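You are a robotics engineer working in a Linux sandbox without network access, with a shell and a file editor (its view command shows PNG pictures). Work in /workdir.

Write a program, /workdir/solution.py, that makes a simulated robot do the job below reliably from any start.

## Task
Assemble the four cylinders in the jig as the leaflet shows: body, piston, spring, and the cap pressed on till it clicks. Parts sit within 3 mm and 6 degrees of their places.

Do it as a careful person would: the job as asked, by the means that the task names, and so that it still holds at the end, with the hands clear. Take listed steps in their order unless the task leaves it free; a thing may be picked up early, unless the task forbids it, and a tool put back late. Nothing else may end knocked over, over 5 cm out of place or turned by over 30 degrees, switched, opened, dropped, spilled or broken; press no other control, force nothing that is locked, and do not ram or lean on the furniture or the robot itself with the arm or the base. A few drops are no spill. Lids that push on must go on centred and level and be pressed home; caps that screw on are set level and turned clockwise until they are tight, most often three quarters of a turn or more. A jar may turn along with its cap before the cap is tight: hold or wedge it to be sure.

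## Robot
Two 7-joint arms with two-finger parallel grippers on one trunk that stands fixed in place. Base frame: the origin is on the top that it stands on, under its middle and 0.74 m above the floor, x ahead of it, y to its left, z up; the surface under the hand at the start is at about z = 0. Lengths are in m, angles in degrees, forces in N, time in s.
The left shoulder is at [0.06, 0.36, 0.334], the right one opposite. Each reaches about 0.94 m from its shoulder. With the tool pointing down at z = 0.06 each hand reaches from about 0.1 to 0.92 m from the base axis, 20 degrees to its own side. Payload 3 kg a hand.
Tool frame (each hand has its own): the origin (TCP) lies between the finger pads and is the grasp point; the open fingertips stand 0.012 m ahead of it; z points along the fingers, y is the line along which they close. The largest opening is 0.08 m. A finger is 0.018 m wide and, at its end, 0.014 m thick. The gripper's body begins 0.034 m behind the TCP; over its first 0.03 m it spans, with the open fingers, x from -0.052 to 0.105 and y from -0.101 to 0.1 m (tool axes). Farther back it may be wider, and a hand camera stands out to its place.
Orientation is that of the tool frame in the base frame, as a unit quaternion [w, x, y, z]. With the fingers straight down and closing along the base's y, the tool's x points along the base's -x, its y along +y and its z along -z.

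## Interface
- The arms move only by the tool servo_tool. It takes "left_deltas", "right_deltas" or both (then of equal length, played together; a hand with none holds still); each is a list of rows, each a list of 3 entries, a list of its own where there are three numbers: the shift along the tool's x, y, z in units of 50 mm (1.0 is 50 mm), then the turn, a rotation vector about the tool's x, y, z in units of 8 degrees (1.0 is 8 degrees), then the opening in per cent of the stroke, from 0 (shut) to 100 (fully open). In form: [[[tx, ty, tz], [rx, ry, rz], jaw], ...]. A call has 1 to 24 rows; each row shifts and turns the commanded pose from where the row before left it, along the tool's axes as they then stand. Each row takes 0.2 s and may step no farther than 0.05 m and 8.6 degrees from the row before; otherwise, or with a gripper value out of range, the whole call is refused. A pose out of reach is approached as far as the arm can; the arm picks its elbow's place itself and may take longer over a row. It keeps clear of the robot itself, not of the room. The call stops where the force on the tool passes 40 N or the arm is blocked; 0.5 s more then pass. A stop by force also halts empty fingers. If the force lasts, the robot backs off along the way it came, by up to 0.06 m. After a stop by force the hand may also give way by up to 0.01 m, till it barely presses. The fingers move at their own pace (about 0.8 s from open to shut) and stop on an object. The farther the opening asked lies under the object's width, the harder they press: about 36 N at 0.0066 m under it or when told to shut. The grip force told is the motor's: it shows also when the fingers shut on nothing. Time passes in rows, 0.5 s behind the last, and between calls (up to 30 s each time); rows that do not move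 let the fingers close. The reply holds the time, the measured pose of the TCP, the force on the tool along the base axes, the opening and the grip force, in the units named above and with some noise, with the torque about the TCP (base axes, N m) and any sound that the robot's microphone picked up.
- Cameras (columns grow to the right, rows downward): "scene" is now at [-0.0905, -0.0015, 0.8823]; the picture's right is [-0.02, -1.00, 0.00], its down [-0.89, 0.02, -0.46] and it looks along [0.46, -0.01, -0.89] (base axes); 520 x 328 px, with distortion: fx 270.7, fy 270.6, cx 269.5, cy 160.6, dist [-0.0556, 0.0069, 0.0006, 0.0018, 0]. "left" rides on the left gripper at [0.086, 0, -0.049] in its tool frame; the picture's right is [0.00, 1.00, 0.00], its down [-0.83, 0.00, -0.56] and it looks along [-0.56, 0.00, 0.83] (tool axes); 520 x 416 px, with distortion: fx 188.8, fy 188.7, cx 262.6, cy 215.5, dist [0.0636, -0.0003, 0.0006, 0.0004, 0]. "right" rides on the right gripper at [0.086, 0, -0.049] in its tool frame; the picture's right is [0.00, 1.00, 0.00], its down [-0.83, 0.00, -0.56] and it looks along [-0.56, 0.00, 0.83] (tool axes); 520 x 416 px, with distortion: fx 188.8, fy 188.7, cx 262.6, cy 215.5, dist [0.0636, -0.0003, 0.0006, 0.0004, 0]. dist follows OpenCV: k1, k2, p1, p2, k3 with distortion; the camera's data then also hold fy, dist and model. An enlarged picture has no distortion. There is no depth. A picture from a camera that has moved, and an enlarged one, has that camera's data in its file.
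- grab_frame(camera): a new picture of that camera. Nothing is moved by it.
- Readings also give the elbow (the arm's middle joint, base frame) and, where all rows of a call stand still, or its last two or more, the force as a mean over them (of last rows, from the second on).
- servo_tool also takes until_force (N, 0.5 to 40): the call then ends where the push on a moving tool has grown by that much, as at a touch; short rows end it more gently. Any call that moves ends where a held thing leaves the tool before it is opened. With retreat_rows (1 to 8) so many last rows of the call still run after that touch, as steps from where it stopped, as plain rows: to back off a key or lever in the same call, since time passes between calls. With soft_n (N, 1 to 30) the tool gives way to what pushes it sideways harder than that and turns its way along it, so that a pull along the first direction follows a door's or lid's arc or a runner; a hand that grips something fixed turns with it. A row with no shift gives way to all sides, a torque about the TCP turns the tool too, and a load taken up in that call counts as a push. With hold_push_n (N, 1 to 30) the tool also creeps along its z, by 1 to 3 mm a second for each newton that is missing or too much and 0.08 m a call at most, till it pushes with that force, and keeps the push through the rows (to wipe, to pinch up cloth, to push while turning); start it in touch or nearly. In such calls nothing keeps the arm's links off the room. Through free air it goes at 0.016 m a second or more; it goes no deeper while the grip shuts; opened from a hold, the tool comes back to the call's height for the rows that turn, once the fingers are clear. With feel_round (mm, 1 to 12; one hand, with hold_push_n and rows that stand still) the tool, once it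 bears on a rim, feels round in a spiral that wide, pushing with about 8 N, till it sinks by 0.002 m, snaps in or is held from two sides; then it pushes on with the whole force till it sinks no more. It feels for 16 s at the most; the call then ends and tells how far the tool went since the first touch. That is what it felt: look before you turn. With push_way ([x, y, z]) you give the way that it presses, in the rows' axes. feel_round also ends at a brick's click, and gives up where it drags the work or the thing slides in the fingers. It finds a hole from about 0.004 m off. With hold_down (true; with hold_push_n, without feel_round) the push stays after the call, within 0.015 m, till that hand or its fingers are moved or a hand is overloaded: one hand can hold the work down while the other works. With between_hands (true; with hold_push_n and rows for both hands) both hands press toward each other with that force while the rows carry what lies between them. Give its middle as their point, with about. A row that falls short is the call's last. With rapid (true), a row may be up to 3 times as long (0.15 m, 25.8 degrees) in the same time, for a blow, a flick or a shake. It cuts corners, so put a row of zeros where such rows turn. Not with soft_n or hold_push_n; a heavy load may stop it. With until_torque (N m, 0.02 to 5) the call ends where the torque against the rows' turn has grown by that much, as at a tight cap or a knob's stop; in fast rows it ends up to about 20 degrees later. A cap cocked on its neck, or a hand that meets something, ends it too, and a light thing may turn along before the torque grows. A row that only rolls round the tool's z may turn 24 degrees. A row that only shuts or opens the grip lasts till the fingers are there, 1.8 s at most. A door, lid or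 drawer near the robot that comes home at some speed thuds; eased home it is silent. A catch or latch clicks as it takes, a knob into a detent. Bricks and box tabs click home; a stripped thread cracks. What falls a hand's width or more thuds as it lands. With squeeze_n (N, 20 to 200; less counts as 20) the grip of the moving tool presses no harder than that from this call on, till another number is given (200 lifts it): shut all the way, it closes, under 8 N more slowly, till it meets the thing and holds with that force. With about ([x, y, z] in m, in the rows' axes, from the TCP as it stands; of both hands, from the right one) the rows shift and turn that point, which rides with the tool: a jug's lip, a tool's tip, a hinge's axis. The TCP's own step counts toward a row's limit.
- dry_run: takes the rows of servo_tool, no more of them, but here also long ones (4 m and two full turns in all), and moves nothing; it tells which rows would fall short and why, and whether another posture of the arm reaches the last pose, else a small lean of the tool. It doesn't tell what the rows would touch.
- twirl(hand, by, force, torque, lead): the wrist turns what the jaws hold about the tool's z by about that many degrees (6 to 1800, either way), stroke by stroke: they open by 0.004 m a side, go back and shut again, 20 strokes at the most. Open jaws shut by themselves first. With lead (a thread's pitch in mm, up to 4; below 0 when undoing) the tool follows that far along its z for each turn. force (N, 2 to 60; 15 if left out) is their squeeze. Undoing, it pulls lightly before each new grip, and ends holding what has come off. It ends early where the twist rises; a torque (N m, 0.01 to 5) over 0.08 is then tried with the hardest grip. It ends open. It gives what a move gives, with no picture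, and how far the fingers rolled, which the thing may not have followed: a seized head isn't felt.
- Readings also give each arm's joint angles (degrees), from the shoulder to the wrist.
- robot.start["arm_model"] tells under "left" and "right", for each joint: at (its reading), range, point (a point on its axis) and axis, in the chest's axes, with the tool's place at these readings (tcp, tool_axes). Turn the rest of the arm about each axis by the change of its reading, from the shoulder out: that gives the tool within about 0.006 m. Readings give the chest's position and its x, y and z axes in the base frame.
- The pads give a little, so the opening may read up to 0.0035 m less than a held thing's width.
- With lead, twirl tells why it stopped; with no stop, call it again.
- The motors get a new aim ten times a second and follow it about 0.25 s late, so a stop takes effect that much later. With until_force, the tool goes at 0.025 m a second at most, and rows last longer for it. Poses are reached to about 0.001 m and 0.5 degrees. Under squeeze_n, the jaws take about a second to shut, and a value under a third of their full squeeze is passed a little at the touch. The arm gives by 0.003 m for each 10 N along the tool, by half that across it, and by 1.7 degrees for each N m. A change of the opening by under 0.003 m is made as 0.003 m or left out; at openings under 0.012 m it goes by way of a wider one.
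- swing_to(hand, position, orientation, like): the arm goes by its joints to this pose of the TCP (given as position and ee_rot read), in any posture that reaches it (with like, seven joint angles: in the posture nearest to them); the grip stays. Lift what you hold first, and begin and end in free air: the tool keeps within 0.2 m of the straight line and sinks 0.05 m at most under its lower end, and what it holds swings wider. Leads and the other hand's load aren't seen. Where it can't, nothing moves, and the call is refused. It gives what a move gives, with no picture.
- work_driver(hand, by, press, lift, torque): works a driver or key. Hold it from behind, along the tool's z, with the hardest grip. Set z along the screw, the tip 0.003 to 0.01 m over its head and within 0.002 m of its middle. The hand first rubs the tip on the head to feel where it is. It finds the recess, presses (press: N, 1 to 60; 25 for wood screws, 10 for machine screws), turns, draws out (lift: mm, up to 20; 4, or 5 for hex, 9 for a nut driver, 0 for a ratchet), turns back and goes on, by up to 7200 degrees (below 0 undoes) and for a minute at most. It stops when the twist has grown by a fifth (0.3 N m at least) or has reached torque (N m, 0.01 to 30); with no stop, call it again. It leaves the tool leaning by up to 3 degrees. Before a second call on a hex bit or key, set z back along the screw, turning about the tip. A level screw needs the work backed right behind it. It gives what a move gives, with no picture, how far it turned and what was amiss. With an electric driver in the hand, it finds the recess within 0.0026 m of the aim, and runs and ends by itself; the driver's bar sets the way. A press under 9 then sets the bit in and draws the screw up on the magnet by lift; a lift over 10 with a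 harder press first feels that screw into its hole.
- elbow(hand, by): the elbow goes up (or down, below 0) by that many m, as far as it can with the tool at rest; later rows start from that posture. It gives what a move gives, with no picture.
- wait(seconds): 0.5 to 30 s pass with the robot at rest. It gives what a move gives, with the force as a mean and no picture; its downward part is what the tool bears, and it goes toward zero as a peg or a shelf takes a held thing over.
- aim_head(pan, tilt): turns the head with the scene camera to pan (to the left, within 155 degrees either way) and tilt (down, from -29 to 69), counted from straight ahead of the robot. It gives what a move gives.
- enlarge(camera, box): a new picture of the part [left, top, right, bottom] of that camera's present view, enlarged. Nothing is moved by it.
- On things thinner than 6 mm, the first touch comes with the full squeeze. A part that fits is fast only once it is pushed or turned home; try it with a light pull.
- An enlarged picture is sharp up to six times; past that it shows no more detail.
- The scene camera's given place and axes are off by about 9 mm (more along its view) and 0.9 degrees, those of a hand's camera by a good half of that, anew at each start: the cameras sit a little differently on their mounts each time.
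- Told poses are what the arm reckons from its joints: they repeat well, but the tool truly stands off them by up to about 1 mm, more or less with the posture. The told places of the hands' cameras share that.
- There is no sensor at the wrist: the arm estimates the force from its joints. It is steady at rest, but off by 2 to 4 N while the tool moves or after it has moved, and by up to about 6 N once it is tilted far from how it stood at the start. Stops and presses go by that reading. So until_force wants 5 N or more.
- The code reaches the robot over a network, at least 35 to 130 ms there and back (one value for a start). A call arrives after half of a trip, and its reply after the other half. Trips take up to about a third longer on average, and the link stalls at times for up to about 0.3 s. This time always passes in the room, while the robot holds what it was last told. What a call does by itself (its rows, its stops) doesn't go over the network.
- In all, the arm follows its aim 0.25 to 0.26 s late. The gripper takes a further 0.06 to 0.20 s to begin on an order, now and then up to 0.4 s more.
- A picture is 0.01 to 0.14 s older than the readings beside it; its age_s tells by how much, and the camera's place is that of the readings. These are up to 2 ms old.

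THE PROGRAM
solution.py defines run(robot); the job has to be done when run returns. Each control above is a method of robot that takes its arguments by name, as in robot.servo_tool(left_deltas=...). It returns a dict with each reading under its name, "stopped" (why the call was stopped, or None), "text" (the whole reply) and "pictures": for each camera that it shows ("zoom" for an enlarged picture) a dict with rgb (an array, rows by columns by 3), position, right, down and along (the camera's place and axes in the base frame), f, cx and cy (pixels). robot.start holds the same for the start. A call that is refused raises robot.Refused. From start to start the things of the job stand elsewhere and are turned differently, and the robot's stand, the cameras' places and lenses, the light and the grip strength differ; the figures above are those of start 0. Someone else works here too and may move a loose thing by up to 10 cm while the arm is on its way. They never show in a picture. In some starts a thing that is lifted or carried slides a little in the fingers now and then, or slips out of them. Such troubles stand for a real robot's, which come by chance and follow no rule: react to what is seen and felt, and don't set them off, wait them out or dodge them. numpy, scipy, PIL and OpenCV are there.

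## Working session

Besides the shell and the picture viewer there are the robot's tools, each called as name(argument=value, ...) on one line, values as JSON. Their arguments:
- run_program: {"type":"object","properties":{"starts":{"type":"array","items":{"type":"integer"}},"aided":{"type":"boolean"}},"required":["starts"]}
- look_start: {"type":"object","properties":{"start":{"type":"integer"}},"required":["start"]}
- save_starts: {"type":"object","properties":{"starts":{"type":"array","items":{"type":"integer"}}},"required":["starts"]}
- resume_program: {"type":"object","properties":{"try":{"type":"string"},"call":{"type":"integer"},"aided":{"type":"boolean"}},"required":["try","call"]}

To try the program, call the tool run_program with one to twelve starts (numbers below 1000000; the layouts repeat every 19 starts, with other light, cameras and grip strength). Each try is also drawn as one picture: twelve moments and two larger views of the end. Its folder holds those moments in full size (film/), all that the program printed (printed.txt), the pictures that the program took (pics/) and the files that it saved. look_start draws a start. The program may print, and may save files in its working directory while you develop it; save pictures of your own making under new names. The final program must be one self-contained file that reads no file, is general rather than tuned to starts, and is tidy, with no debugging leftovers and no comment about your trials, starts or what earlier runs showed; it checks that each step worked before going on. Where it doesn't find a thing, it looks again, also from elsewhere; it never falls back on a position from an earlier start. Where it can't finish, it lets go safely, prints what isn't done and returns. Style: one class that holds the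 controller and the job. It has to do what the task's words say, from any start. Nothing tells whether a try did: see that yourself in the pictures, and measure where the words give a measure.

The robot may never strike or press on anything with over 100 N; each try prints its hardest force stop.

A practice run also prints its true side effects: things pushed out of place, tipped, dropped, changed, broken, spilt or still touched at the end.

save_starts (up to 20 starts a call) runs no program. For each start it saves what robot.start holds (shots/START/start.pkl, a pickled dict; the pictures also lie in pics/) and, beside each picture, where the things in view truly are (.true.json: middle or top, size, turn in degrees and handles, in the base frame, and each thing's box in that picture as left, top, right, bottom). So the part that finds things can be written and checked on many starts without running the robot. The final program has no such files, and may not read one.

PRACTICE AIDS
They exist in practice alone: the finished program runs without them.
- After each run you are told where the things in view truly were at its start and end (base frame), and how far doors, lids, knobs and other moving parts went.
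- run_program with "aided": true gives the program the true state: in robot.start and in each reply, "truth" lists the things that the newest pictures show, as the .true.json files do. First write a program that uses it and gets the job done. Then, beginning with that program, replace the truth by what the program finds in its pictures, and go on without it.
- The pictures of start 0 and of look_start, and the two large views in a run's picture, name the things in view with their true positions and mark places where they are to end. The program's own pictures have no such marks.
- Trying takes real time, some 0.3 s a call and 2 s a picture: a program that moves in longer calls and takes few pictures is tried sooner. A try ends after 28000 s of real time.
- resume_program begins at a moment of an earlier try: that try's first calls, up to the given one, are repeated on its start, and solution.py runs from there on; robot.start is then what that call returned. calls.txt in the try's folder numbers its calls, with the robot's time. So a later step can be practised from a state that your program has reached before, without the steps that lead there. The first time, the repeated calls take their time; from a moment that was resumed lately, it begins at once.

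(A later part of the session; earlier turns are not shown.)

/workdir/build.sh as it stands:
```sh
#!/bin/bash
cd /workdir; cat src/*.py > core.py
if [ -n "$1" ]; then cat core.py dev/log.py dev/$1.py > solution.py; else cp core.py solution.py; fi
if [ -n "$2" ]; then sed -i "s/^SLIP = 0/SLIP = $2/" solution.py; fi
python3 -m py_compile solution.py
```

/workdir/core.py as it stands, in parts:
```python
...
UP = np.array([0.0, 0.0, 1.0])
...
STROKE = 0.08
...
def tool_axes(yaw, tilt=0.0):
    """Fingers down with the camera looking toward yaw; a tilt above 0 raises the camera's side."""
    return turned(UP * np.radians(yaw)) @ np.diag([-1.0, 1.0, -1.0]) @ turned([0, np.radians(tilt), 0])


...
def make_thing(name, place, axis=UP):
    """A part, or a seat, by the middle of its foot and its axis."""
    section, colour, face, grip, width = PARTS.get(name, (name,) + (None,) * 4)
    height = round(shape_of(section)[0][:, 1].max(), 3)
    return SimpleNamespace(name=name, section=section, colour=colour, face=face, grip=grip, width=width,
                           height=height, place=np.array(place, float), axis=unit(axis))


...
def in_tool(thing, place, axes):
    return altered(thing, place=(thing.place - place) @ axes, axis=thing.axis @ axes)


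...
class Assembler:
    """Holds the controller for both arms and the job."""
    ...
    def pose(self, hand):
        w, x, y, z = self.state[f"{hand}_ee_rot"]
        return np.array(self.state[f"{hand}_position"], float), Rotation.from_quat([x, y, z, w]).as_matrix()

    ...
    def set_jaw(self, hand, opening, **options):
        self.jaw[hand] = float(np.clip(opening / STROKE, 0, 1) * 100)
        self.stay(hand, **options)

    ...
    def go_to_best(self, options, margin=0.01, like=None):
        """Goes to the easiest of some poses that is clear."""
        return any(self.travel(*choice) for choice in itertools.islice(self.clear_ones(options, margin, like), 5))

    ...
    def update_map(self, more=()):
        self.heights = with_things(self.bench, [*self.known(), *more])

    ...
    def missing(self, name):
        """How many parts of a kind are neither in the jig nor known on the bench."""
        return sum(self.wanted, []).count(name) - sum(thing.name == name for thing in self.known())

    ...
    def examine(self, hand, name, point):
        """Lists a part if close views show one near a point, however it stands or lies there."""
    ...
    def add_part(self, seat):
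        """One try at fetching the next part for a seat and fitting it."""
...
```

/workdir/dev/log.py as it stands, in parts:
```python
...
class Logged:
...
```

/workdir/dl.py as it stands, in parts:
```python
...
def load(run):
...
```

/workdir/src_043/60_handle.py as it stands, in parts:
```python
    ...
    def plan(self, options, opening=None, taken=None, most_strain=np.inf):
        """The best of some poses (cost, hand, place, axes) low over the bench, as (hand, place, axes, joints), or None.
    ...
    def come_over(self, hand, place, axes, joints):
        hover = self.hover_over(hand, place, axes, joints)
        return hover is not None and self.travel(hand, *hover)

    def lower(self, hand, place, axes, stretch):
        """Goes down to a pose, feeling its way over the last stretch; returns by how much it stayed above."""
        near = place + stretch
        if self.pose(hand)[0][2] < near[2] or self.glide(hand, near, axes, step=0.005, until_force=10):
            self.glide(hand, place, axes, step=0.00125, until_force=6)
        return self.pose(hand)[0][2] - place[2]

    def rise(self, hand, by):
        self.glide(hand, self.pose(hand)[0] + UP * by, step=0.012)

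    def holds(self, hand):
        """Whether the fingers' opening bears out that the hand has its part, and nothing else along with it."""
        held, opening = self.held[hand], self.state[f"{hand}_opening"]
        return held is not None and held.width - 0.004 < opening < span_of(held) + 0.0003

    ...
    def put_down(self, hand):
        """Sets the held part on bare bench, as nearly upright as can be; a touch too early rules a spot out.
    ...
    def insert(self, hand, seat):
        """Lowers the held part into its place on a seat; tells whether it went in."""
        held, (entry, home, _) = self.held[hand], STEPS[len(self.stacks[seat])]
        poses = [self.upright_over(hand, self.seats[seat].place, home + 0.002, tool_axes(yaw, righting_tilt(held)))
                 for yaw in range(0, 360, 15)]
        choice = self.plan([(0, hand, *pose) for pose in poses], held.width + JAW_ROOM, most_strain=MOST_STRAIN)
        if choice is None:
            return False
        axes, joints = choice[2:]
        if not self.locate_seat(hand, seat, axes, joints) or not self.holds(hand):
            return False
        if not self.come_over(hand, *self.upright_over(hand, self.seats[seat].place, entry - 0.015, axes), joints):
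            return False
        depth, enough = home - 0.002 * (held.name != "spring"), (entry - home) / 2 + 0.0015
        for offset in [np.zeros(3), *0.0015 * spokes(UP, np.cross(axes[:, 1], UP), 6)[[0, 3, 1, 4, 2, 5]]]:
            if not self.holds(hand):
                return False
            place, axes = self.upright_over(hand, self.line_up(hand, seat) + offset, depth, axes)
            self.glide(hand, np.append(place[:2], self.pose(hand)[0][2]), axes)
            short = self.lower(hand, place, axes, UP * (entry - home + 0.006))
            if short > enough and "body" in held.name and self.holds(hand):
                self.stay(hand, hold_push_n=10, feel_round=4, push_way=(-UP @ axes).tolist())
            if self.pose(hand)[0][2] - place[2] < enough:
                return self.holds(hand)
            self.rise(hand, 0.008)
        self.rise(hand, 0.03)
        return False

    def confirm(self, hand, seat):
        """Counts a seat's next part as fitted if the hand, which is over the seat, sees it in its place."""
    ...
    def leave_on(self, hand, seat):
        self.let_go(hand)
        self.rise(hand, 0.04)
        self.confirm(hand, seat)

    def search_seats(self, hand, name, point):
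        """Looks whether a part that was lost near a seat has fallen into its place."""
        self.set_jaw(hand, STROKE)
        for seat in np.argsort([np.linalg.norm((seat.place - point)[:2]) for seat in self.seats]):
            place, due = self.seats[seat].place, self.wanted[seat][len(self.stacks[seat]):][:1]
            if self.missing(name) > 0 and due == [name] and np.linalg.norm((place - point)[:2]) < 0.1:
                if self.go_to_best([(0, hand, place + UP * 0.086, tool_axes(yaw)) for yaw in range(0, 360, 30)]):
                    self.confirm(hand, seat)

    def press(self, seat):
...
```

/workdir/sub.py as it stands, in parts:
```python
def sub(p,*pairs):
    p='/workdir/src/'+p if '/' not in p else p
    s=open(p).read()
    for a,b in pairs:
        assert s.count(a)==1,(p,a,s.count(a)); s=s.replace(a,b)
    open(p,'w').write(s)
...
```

```bash
cd /workdir; python3 - <<'E'
from sub import sub
sub('60_handle.py',
("""        depth, enough = home - 0.002 * (held.name != "spring"), (entry - home) / 2 + 0.0015
""","""        depth, enough = (home, 0.003) if held.name == "spring" else (home - 0.002, (entry - home) / 2 + 0.0015)
"""),
('''    def search_seats(self, hand, name, point):
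        """Looks whether a part that was lost near a seat has fallen into its place."""
        self.set_jaw(hand, STROKE)
        for seat in np.argsort([np.linalg.norm((seat.place - point)[:2]) for seat in self.seats]):
            place, due = self.seats[seat].place, self.wanted[seat][len(self.stacks[seat]):][:1]
            if self.missing(name) > 0 and due == [name] and np.linalg.norm((place - point)[:2]) < 0.1:
                if self.go_to_best([(0, hand, place + UP * 0.086, tool_axes(yaw)) for yaw in range(0, 360, 30)]):
                    self.confirm(hand, seat)
''','''    def unhook(self, hand, seat):
        """Feels for a spring that hangs askew on the tip of a seat's rod: it slides down, or is taken to the bench."""
        piston = self.stacks[seat][1]
        tip = piston.place + UP * piston.height
        choice = self.plan([(0, hand, tip + UP * 0.006, tool_axes(yaw)) for yaw in range(0, 360, 30)], STROKE / 2)
        self.set_jaw(hand, STROKE / 2)
        if choice is None or not self.come_over(*choice):
            return
        if self.lower(*choice[:3], UP * 0.015) < 0.007:
            self.held[hand] = in_tool(make_thing("spring", tip, UP + choice[2][:, 1]), *self.pose(hand))
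            self.set_jaw(hand, piston.width + 0.0005, squeeze_n=30)
        if self.holds(hand):
            self.rise(hand, 0.03)
            self.put_down(hand)
        else:
            self.leave_on(hand, seat)

    def search_seats(self, hand, name, point):
        """Looks whether a part that was lost near a seat has fallen into its place, or has caught on the rod."""
        self.set_jaw(hand, STROKE)
        distances = [np.linalg.norm((seat.place - point)[:2]) for seat in self.seats]
        for seat in np.argsort(distances):
            place, due = self.seats[seat].place, self.wanted[seat][len(self.stacks[seat]):][:1]
            if self.missing(name) > 0 and due == [name] and distances[seat] < 0.1:
                if self.go_to_best([(0, hand, place + UP * 0.086, tool_axes(yaw)) for yaw in range(0, 360, 30)]):
                    self.confirm(hand, seat)
                if name == "spring" and len(self.stacks[seat]) == 2 and distances[seat] < 0.03:
                    self.unhook(hand, seat)
'''))
E
cat dev/probe.py; grep -n "def in_tool" -A8 src/*.py; python3 - <<'E'
import pickle
from types import SimpleNamespace
f=open('/workdir/runs/051_start175/log.pkl','rb'); n=0
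while True:
    try: e=pickle.load(f)
    except EOFError: break
    if e.get('note') and ('bench' in e or 'mount' in e or e.get('call')=='leave_on' and e['n']==384): print({k:(v if k in('n','call','hand','mount','jig') else '.') for k,v in e.items()})
E
sed -n 1,63p src/40_calib.py
```

```text
def run(robot):
    s = robot.start
    print([l for l in s['text'].split('\n') if l.startswith(('stop', 'left_pos', 'left_ee', 'left_ft', 'left_op', 'right_pos', 'right_ee', 'right_ft', 'right_op'))], s['stopped'])
    for cam in ('left', 'right', 'scene'):
        r = robot.grab_frame(camera=cam)
        print([(t['name'], t['centre'], t['tilt'], t['yaw']) for t in r['truth'] if 'spring' in t['name'] or 'leaf' in t['name']])
    robot.enlarge(camera='scene', box=[130, 50, 300, 160])
src/14_shapes.py:168:def in_tool(thing, place, axes):
src/14_shapes.py-169-    return altered(thing, place=(thing.place - place) @ axes, axis=thing.axis @ axes)
src/14_shapes.py-170-
src/14_shapes.py-171-
src/14_shapes.py-172-def moved(things, shift, turn=np.zeros(3)):
src/14_shapes.py-173-    pivot, rotation = middle_of(things[0]), turned(turn)
src/14_shapes.py-174-    return [carried(thing, pivot + shift - rotation @ pivot, rotation) for thing in things]
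src/14_shapes.py-175-
src/14_shapes.py-176-
{'note': '.', 'n': 18, 'hand': 'left', 'mount': array([-0.00384393, -0.00236563,  0.00817561, -0.00481703,  0.01108325,
        0.00159103]), 'jig': array([ 0.26161966,  0.03004423,  0.014     , -0.00204155])}
{'note': '.', 'n': 74, 'hand': 'right', 'mount': array([ 0.00439818,  0.00280094, -0.00921785,  0.0039411 ,  0.00107898,
       -0.00310569]), 'jig': array([0.26060997, 0.02948821, 0.014     , 0.00046047])}
{'note': '.', 'n': 115, 'bench': '.', 'parts': '.'}
{'note': '.', 'n': 384, 'call': 'leave_on', 'n0': '.', 'args': '.', 'out': '.', 'held': '.', 'stacks': '.', 'seats': '.', 'parts': '.'}

    # ---------------------------------------------------------------- cameras

    def frame(self, camera):
        self.lens[camera] = make_view(self.robot.grab_frame(camera=camera)["pictures"][camera], self.mount[camera])
        return self.lens[camera]

    def lens_at(self, hand, place, axes):
        """The model of a hand's camera with the tool at this pose."""
        lens = SimpleNamespace(**vars(self.lens[hand]))
        lens.told_place, lens.told_axes = place + axes @ CAMERA_ON_TOOL, axes @ CAMERA_AXES
        return remount(lens, self.mount[hand])

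    def enlarge(self, hand, points):
        """An enlarged picture of these points from where the hand is."""
        box = box_around(self.lens_at(hand, *self.pose(hand)), points)
        reply = self.robot.enlarge(camera=hand, box=[int(round(v)) for v in box])
        return make_view(reply["pictures"]["zoom"], self.mount[hand])

    def look_down(self, hand, point, height, yaw, like=None, upward=UP):
        """Brings a hand's camera over a point, straight or aslant, as nearly as the arm and the things around allow."""
        outward = azimuth(self.outward(hand, point))
        slants = [np.zeros(3), 0.8 * heading(outward)]
        slants += [slant * heading(outward + way) for slant in (0.2, 0.45) for way in range(0, 360, 90)]
        turns, options = (0, -45, 45, -100, 100, 180), []
        for turn, tilt, slant, more in itertools.product(turns, (8, 22, 36), slants, (0, 0.05, 0.11)):
            axes, eye = tool_axes(yaw + turn, tilt), point + (upward + slant) * (height + more)
            place, sight = eye - axes @ CAMERA_ON_TOOL, np.linspace(point + UP * 0.04, eye, 30)
            column, row = project(self.lens_at(hand, place, axes), point) / self.lens[hand].rgb.shape[1::-1]
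            hidden = np.mean(sight[:, 2] < self.bench[map_cells(sight)] - 0.015)
            if 0.17 < row < 0.6:
                cost = abs(turn) / 60 + tilt / 60 + 5 * np.linalg.norm(slant) + 8 * more + abs(column - 0.5)
                options.append((cost + 12 * hidden, hand, place, axes))
        return self.go_to_best(options, 0.015, like)

    def find_jig(self):
        """The jig's rough pose by the head camera; the head turns if the jig isn't in view."""
        turns = np.radians(np.arange(-30, 31, 3))
        for pan in (None, 0, -25, 25):
            if pan is not None:
                self.state = self.robot.aim_head(pan=pan, tilt=60)
            score, jig = match_strip(self.frame("scene"), (0.1, -0.5), (0.6, 0.5), turns, 0.003)
            if score > 0.12:
                return jig
        raise RuntimeError("the jig was not found")

    def calibrate(self, hand, rough):
        """Finds a hand camera's true mount, and the jig as that arm reckons, from views of the label strip."""
        side, views = 1 if hand == "right" else -1, []
        for farther in (0, 0.04, 0.08):
            for roll, tilt, distance, shift in CALIBRATION_STANDS:
                aim = on_jig(rough, [shift[0], side * shift[1], 0])
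                outward = self.outward(hand, aim)
                lean = turned(np.cross(UP, unit(outward)) * np.clip((0.36 - np.linalg.norm(outward)) * 4, 0, 0.6))
                axes = lean @ tool_axes(azimuth(outward) + side * roll, tilt)
                place = aim - (distance + farther) * axes[:, 2]
                if self.go_to_best([(20 * more, hand, place - more * axes[:, 2], axes) for more in (0, 0.03)]):
                    views.append(self.frame(hand))
            fit = fit_mount(views, rough)
            if fit is not None:
                self.mount[hand], self.jig[hand] = fit
                return [remount(view, self.mount[hand]) for view in views]
        raise RuntimeError(f"the {hand} hand's camera could not be calibrated on the jig's label strip")
```

```bash
cd /workdir; for r in runs/051_* runs/03[4-7]_*; do [ -f $r/trace.txt ] && awk '/line_up.*held <spring/{f=1} f&&/lower ->/{match($0,/lower -> [-0-9.]+/); printf "%s ", substr($0,RSTART+9,RLENGTH-9); f=0} END{print ""}' $r/trace.txt; done | tr ' ' '\n' | grep . | sort -n | uniq -c | tr '\n' ';'
cat > dev/unhook.py <<'E'


def run(robot):
    f = open('/workdir/runs/051_start175/log.pkl', 'rb'); es = []
    while True:
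        try: es.append(pickle.load(f))
        except EOFError: break
    base = pickle.load(open('/workdir/s175.pkl', 'rb'))
E
ls shots | tr '\n' ' ' | cut -c1-300; grep -n "robot.start\|pickle.load" dev/stuck.py | head -5; cut -c1-200 dev/stuck.py | tail -30
```

```text
      1 -0.0014;      1 -0.0011;      1 -0.0009;      1 -0.0008;      6 -0.0007;      5 -0.0006;      8 -0.0005;     10 -0.0004;     14 -0.0003;      8 -0.0002;     10 -0.0001;      9 -0.0000;      5 0.0000;     17 0.0001;      6 0.0002;     10 0.0003;     10 0.0004;     11 0.0005;     11 0.0006;      5 0.0007;      5 0.0008;      3 0.0009;      2 0.0010;      3 0.0011;      3 0.0012;      1 0.0013;      3 0.0014;      2 0.0018;      1 0.0075;      1 0.0133;0 1 10 11 12 13 14 15 16 17 18 2 3 4 40 41 42 43 44 45 46 47 48 49 5 50 51 52 53 54 55 56 57 58 59 6 7 8 9 
6:    d=pickle.loads(zlib.decompress(base64.b64decode(BLOB)))
8:    R.start=dict(robot.start); R.start['arm_model']=d['model']


import base64, zlib
BLOB='eJzt3QecFPXBh3FEBStRbKC06zt9D+yKh6KcBYk9YgXxBJQmxRI1lkhAc/ZTE8FG1EgksUQTNUbUxBhjbKhgwd67rxpjLPhO2WFm93b3P3u3s7Oz+/y+H98z3O4Vxrvnnb3b3bPWuvyyHs7O6Ei0957UNnnipNmzOto3nzZn6oxT9aMnTJ/Zpk+dM2X25PEzZ4
def run(robot):
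    d=pickle.loads(zlib.decompress(base64.b64decode(BLOB)))
    R=Logged(robot); R.verbose=True
    R.start=dict(robot.start); R.start['arm_model']=d['model']
    R.start['pictures']={c:robot.grab_frame(camera=c)['pictures'][c] for c in ('left','right','scene')}
    a=Assembler(R); a.heights=np.float32(d['heights']); a.held=d['held']; a.jaw['left']=0.0
    print(np.round(np.degrees(a.joints('left'))))
    print(a.withdraw('left'))
```

```bash
cd /workdir; rm dev/unhook.py; ./build.sh trace; python3 lint.py; sed -i 's/depth, enough = (home, 0.003) if/depth, enough = (home, 0.0095) if/' solution.py; grep -n "depth, enough" solution.py
```

```text
unused method __init__
unused func run
attrs never read []
1820:        depth, enough = (home, 0.0095) if held.name == "spring" else (home - 0.002, (entry - home) / 2 + 0.0015)
```

run_program(starts=[175], aided=true)

```text
start 175: the program ran to its end; ended at 833 s after 506 calls; force stops 0; side effects: none; picture: runs/052_start175/film.png
truly, at the start (base frame, m): black cylinder body middle [0.368, 0.23, 0.041], turned -90.0 degrees; small silver piston middle [0.346, -0.186, 0.024], turned -85.0 degrees; red cylinder body middle [0.361, 0.339, 0.017], turned -108.0 degrees; large black piston middle [0.227, -0.196, 0.024], turned -85.0 degrees; return spring middle [0.506, 0.133, 0.007], turned 158.0 degrees; silver cylinder body middle [0.224, 0.382, 0.017], turned -108.0 degrees; large black piston middle [0.406, -0.181, 0.024], turned -85.0 degrees; black cylinder body middle [0.292, 0.36, 0.017], turned -108.0 degrees; small silver piston middle [0.287, -0.191, 0.024], turned -85.0 degrees; blue end cap middle [0.285, -0.318, 0.01], turned -101.0 degrees; blue end cap middle [0.352,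 -0.331, 0.01], turned -101.0 degrees; blue end cap middle [0.419, -0.344, 0.01], turned -101.0 degrees; blue end cap middle [0.485, -0.357, 0.01], turned -101.0 degrees; pressure gauge middle [0.473, 0.487, 0.027], turned -90.0 degrees; leaflet middle [0.647, -0.027, 0.133], turned -91.0 degrees; green air coupling middle [0.473, 0.543, 0.027], turned -90.0 degrees
truly, at the end (base frame, m): black cylinder body middle [0.297, 0.132, 0.027], turned -86.0 degrees; return spring middle [0.297, 0.065, 0.029], turned 9.0 degrees; red cylinder body middle [0.298, 0.064, 0.027], turned -133.0 degrees; return spring middle [0.298, -0.003, 0.029], turned 155.0 degrees; silver cylinder body middle [0.298, -0.004, 0.027], turned -75.0 degrees; return spring middle [0.298, 0.131, 0.029], turned 151.0 degrees; black cylinder body middle [0.298, -0.072, 0.027], turned -60.0 degrees; small silver piston middle [0.298, -0.073, 0.037], turned -70.0 degrees; blue end cap middle [0.298, 0.132, 0.043], turned -146.0 degrees; blue end cap middle [0.298, 0.064, 0.042], turned -86.0 degrees; blue end cap middle [0.298, -0.003, 0.043], turned -26.0 degrees; blue end cap middle [0.298, -0.073, 0.043], turned -117.0 degrees
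stacks [4, 4, 4, 4] pressed [0, 1, 2, 3] calls 506 pics 129 time 832.6 bumps 0 ease_off@505
```

```bash
cd /workdir; python3 - <<'E'
import pickle,zlib,base64,numpy as np
f=open('/workdir/runs/051_start175/log.pkl','rb'); d={'mount':{},'jig':{}}
while True:
    try: e=pickle.load(f)
    except EOFError: break
    if e.get('note'):
        if 'mount' in e: d['mount'][e['hand']]=e['mount']; d['jig'][e['hand']]=e['jig']
        if 'bench' in e: d['bench']=e['bench']
        if e.get('call')=='leave_on' and e['n']==384: d.update(stacks=e['stacks'],seats=e['seats'],parts=e['parts'])
s=pickle.load(open('shots/4/start.pkl','rb')); d['model']=s['arm_model']
blob=base64.b64encode(zlib.compress(pickle.dumps(d))).decode(); print(len(blob))
open('dev/hung.py','w').write('''

import base64, zlib
BLOB=%r
def run(robot):
    d=pickle.loads(zlib.decompress(base64.b64decode(BLOB)))
    R=Logged(robot); R.verbose=True
    R.start=dict(robot.start); R.start['arm_model']=d['model']
    R.start.update(robot.wait(seconds=0.5)); R.last=R.start
    R.start['pictures']={c:robot.grab_frame(camera=c)['pictures'][c] for c in ('left','right','scene')}
    a=Assembler(R); a.bench=np.float32(d['bench']); a.mount.update(d['mount']); a.jig=d['jig']
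    a.stacks,a.seats,a.parts=d['stacks'],d['seats'],d['parts']; a.jaw['left']=31.0
    a.wanted=[[s[0].name,s[1].name,'spring','cap'] for s in a.stacks]; a.update_map()
    a.last_seen=np.array([0.2969,-0.0726,0.0682])
    a.search_seats('left','spring',a.last_seen)
    print([len(s) for s in a.stacks], a.last_seen)
    R.verbose=False
    if a.missing('spring'):
        a.set_jaw('left',STROKE); a.examine('left','spring',a.last_seen); print(a.parts[-1])
        a.add_part(3)
    print([len(s) for s in a.stacks])
'''%blob)
E
./build.sh hung
```

```text
15712
```

resume_program(try="051_start175", call=384, aided=true)

```text
start 175: the program ran to its end; ended at 628 s after 21 calls; force stops 0; side effects: none; picture: runs/053_start175/film.png
truly, at the start (base frame, m): black cylinder body middle [0.368, 0.23, 0.041], turned -90.0 degrees; small silver piston middle [0.346, -0.186, 0.024], turned -85.0 degrees; red cylinder body middle [0.361, 0.339, 0.017], turned -108.0 degrees; large black piston middle [0.227, -0.196, 0.024], turned -85.0 degrees; return spring middle [0.506, 0.133, 0.007], turned 158.0 degrees; silver cylinder body middle [0.224, 0.382, 0.017], turned -108.0 degrees; large black piston middle [0.406, -0.181, 0.024], turned -85.0 degrees; black cylinder body middle [0.292, 0.36, 0.017], turned -108.0 degrees; small silver piston middle [0.287, -0.191, 0.024], turned -85.0 degrees; blue end cap middle [0.285, -0.318, 0.01], turned -101.0 degrees; blue end cap middle [0.352, -0.331, 0.01], turned -101.0 degrees; blue end cap middle [0.419, -0.344, 0.01], turned -101.0 degrees; blue end cap middle [0.485, -0.357, 0.01], turned -101.0 degrees; pressure gauge middle [0.473, 0.487, 0.027], turned -90.0 degrees; leaflet middle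 [0.647, -0.027, 0.133], turned -91.0 degrees; green air coupling middle [0.473, 0.543, 0.027], turned -90.0 degrees
truly, at the end (base frame, m): black cylinder body middle [0.298, 0.133, 0.027], turned -91.0 degrees; return spring middle [0.297, 0.065, 0.029], turned 9.0 degrees; red cylinder body middle [0.297, 0.064, 0.027], turned -63.0 degrees; large black piston middle [0.298, -0.003, 0.037], turned -40.0 degrees; return spring middle [0.298, -0.002, 0.029], turned 142.0 degrees; silver cylinder body middle [0.298, -0.004, 0.027], turned -77.0 degrees; large black piston middle [0.297, 0.064, 0.037], turned -106.0 degrees; black cylinder body middle [0.299, -0.072, 0.027], turned -62.0 degrees; small silver piston middle [0.299, -0.073, 0.037], turned -69.0 degrees; return spring middle [0.299, -0.073, 0.029], turned -99.0 degrees; blue end cap middle [0.285, -0.318, 0.01], turned -101.0 degrees; blue end cap middle [0.352, -0.331, 0.01], turned -101.0 degrees; blue end cap middle [0.419, -0.344, 0.01], turned -101.0 degrees; blue end cap middle [0.485, -0.357, 0.01], turned -101.0 degrees; long green tray middle [0.317, -0.188, 0.005], turned -85.0 degrees; spring holder middle [0.413, 0.03, 0.009], turned -90.0 degrees
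  #1 servo_tool t=605.6 left p=[0.2966, -0.0726, 0.1073] F=[0.2, -0.7, -0.1] op=0.08/0.1 q=[ 42.  18.  21. 132. -28.  43. -34.] stop=None []
  #2 servo_tool t=607.2 left p=[0.2988, -0.0714, 0.1003] F=[0.5, 1.2, 0.7] op=0.08/0.0 q=[ 38.  17.  22. 138. -14.  27. -19.] stop=None []
  #4 servo_tool t=609.7 left p=[0.2986, -0.0715, 0.1002] F=[0.7, 0.9, 0.0] op=0.08/0.0 q=[ 48.  16.  12. 138.  -7.  26.  36.] stop=None []
  #6 servo_tool t=611.2 left p=[0.2989, -0.072, 0.1501] F=[1.9, 0.8, 0.6] op=0.08/0.1 q=[ 46.   9.  14. 139.  -4.  33.  34.] stop=None []
  #7 swing_to t=614.8 left p=[0.2988, -0.0717, 0.1496] F=[0.8, 1.3, 0.2] op=0.08/0.0 q=[ 58.   8.   3. 139.  -1.  33. -88.] stop=None []
  #8 servo_tool t=616.2 left p=[0.2991, -0.0716, 0.1005] F=[-0.9, 0.8, 0.7] op=0.08/0.0 q=[ 61.  15.   0. 139.  -1.  26. -88.] stop=None []
  #10 servo_tool t=618.6 left p=[0.2987, -0.0713, 0.1007] F=[1.1, 1.5, -0.3] op=0.0402/0.1 q=[ 61.  15.   0. 139.  -1.  25. -88.] stop=None []
  #11 servo_tool t=619.4 left p=[0.2986, -0.0718, 0.0818] F=[-0.4, 0.7, -0.4] op=0.0402/0.3 q=[ 60.  18.   1. 138.  -0.  23. -89.] stop=None []
  #12 servo_tool t=620.2 left p=[0.299, -0.0717, 0.0771] F=[1.0, 0.3, 1.3] op=0.0402/0.0 q=[ 60.  19.   0. 138.  -1.  23. -88.] stop=None []
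  #13 servo_tool t=623.4 left p=[0.2992, -0.0722, 0.0616] F=[-0.2, 0.0, -0.2] op=0.0402/0.0 q=[ 60.  21.   1. 138.  -1.  21. -89.] stop=None []
  #14 servo_tool t=625.2 left p=[0.2992, -0.0722, 0.0616] F=[0.4, 0.5, -0.8] op=0.0082/0.0 q=[ 60.  21.   1. 138.  -1.  21. -88.] stop=None []
  #15 servo_tool t=626.5 left p=[0.2992, -0.0722, 0.0616] F=[0.4, 0.4, -0.8] op=0.0199/0.1 q=[ 60.  21.   1. 138.  -1.  21. -88.] stop=None []
  #16 servo_tool t=627.9 left p=[0.2987, -0.072, 0.1014] F=[0.0, -0.7, 0.2] op=0.0199/0.0 q=[ 59.  15.   2. 139.  -1.  26. -88.] stop=None []
[3, 3, 3, 3] [ 0.2969 -0.0726  0.0682]
[3, 3, 3, 3]
```

```bash
cd /workdir; ./build.sh; python3 lint.py; awk 'length>120' solution.py | wc -l; cp solution.py final_054.py; rm -rf src_054; cp -r src src_054; grep -c "truth\|open(" solution.py; grep -n "open(" solution.py
```

```text
unused method __init__
unused func run
attrs never read []
0
2
782:            if is_open(thing)]
1490:    def is_open(self, thing):
```

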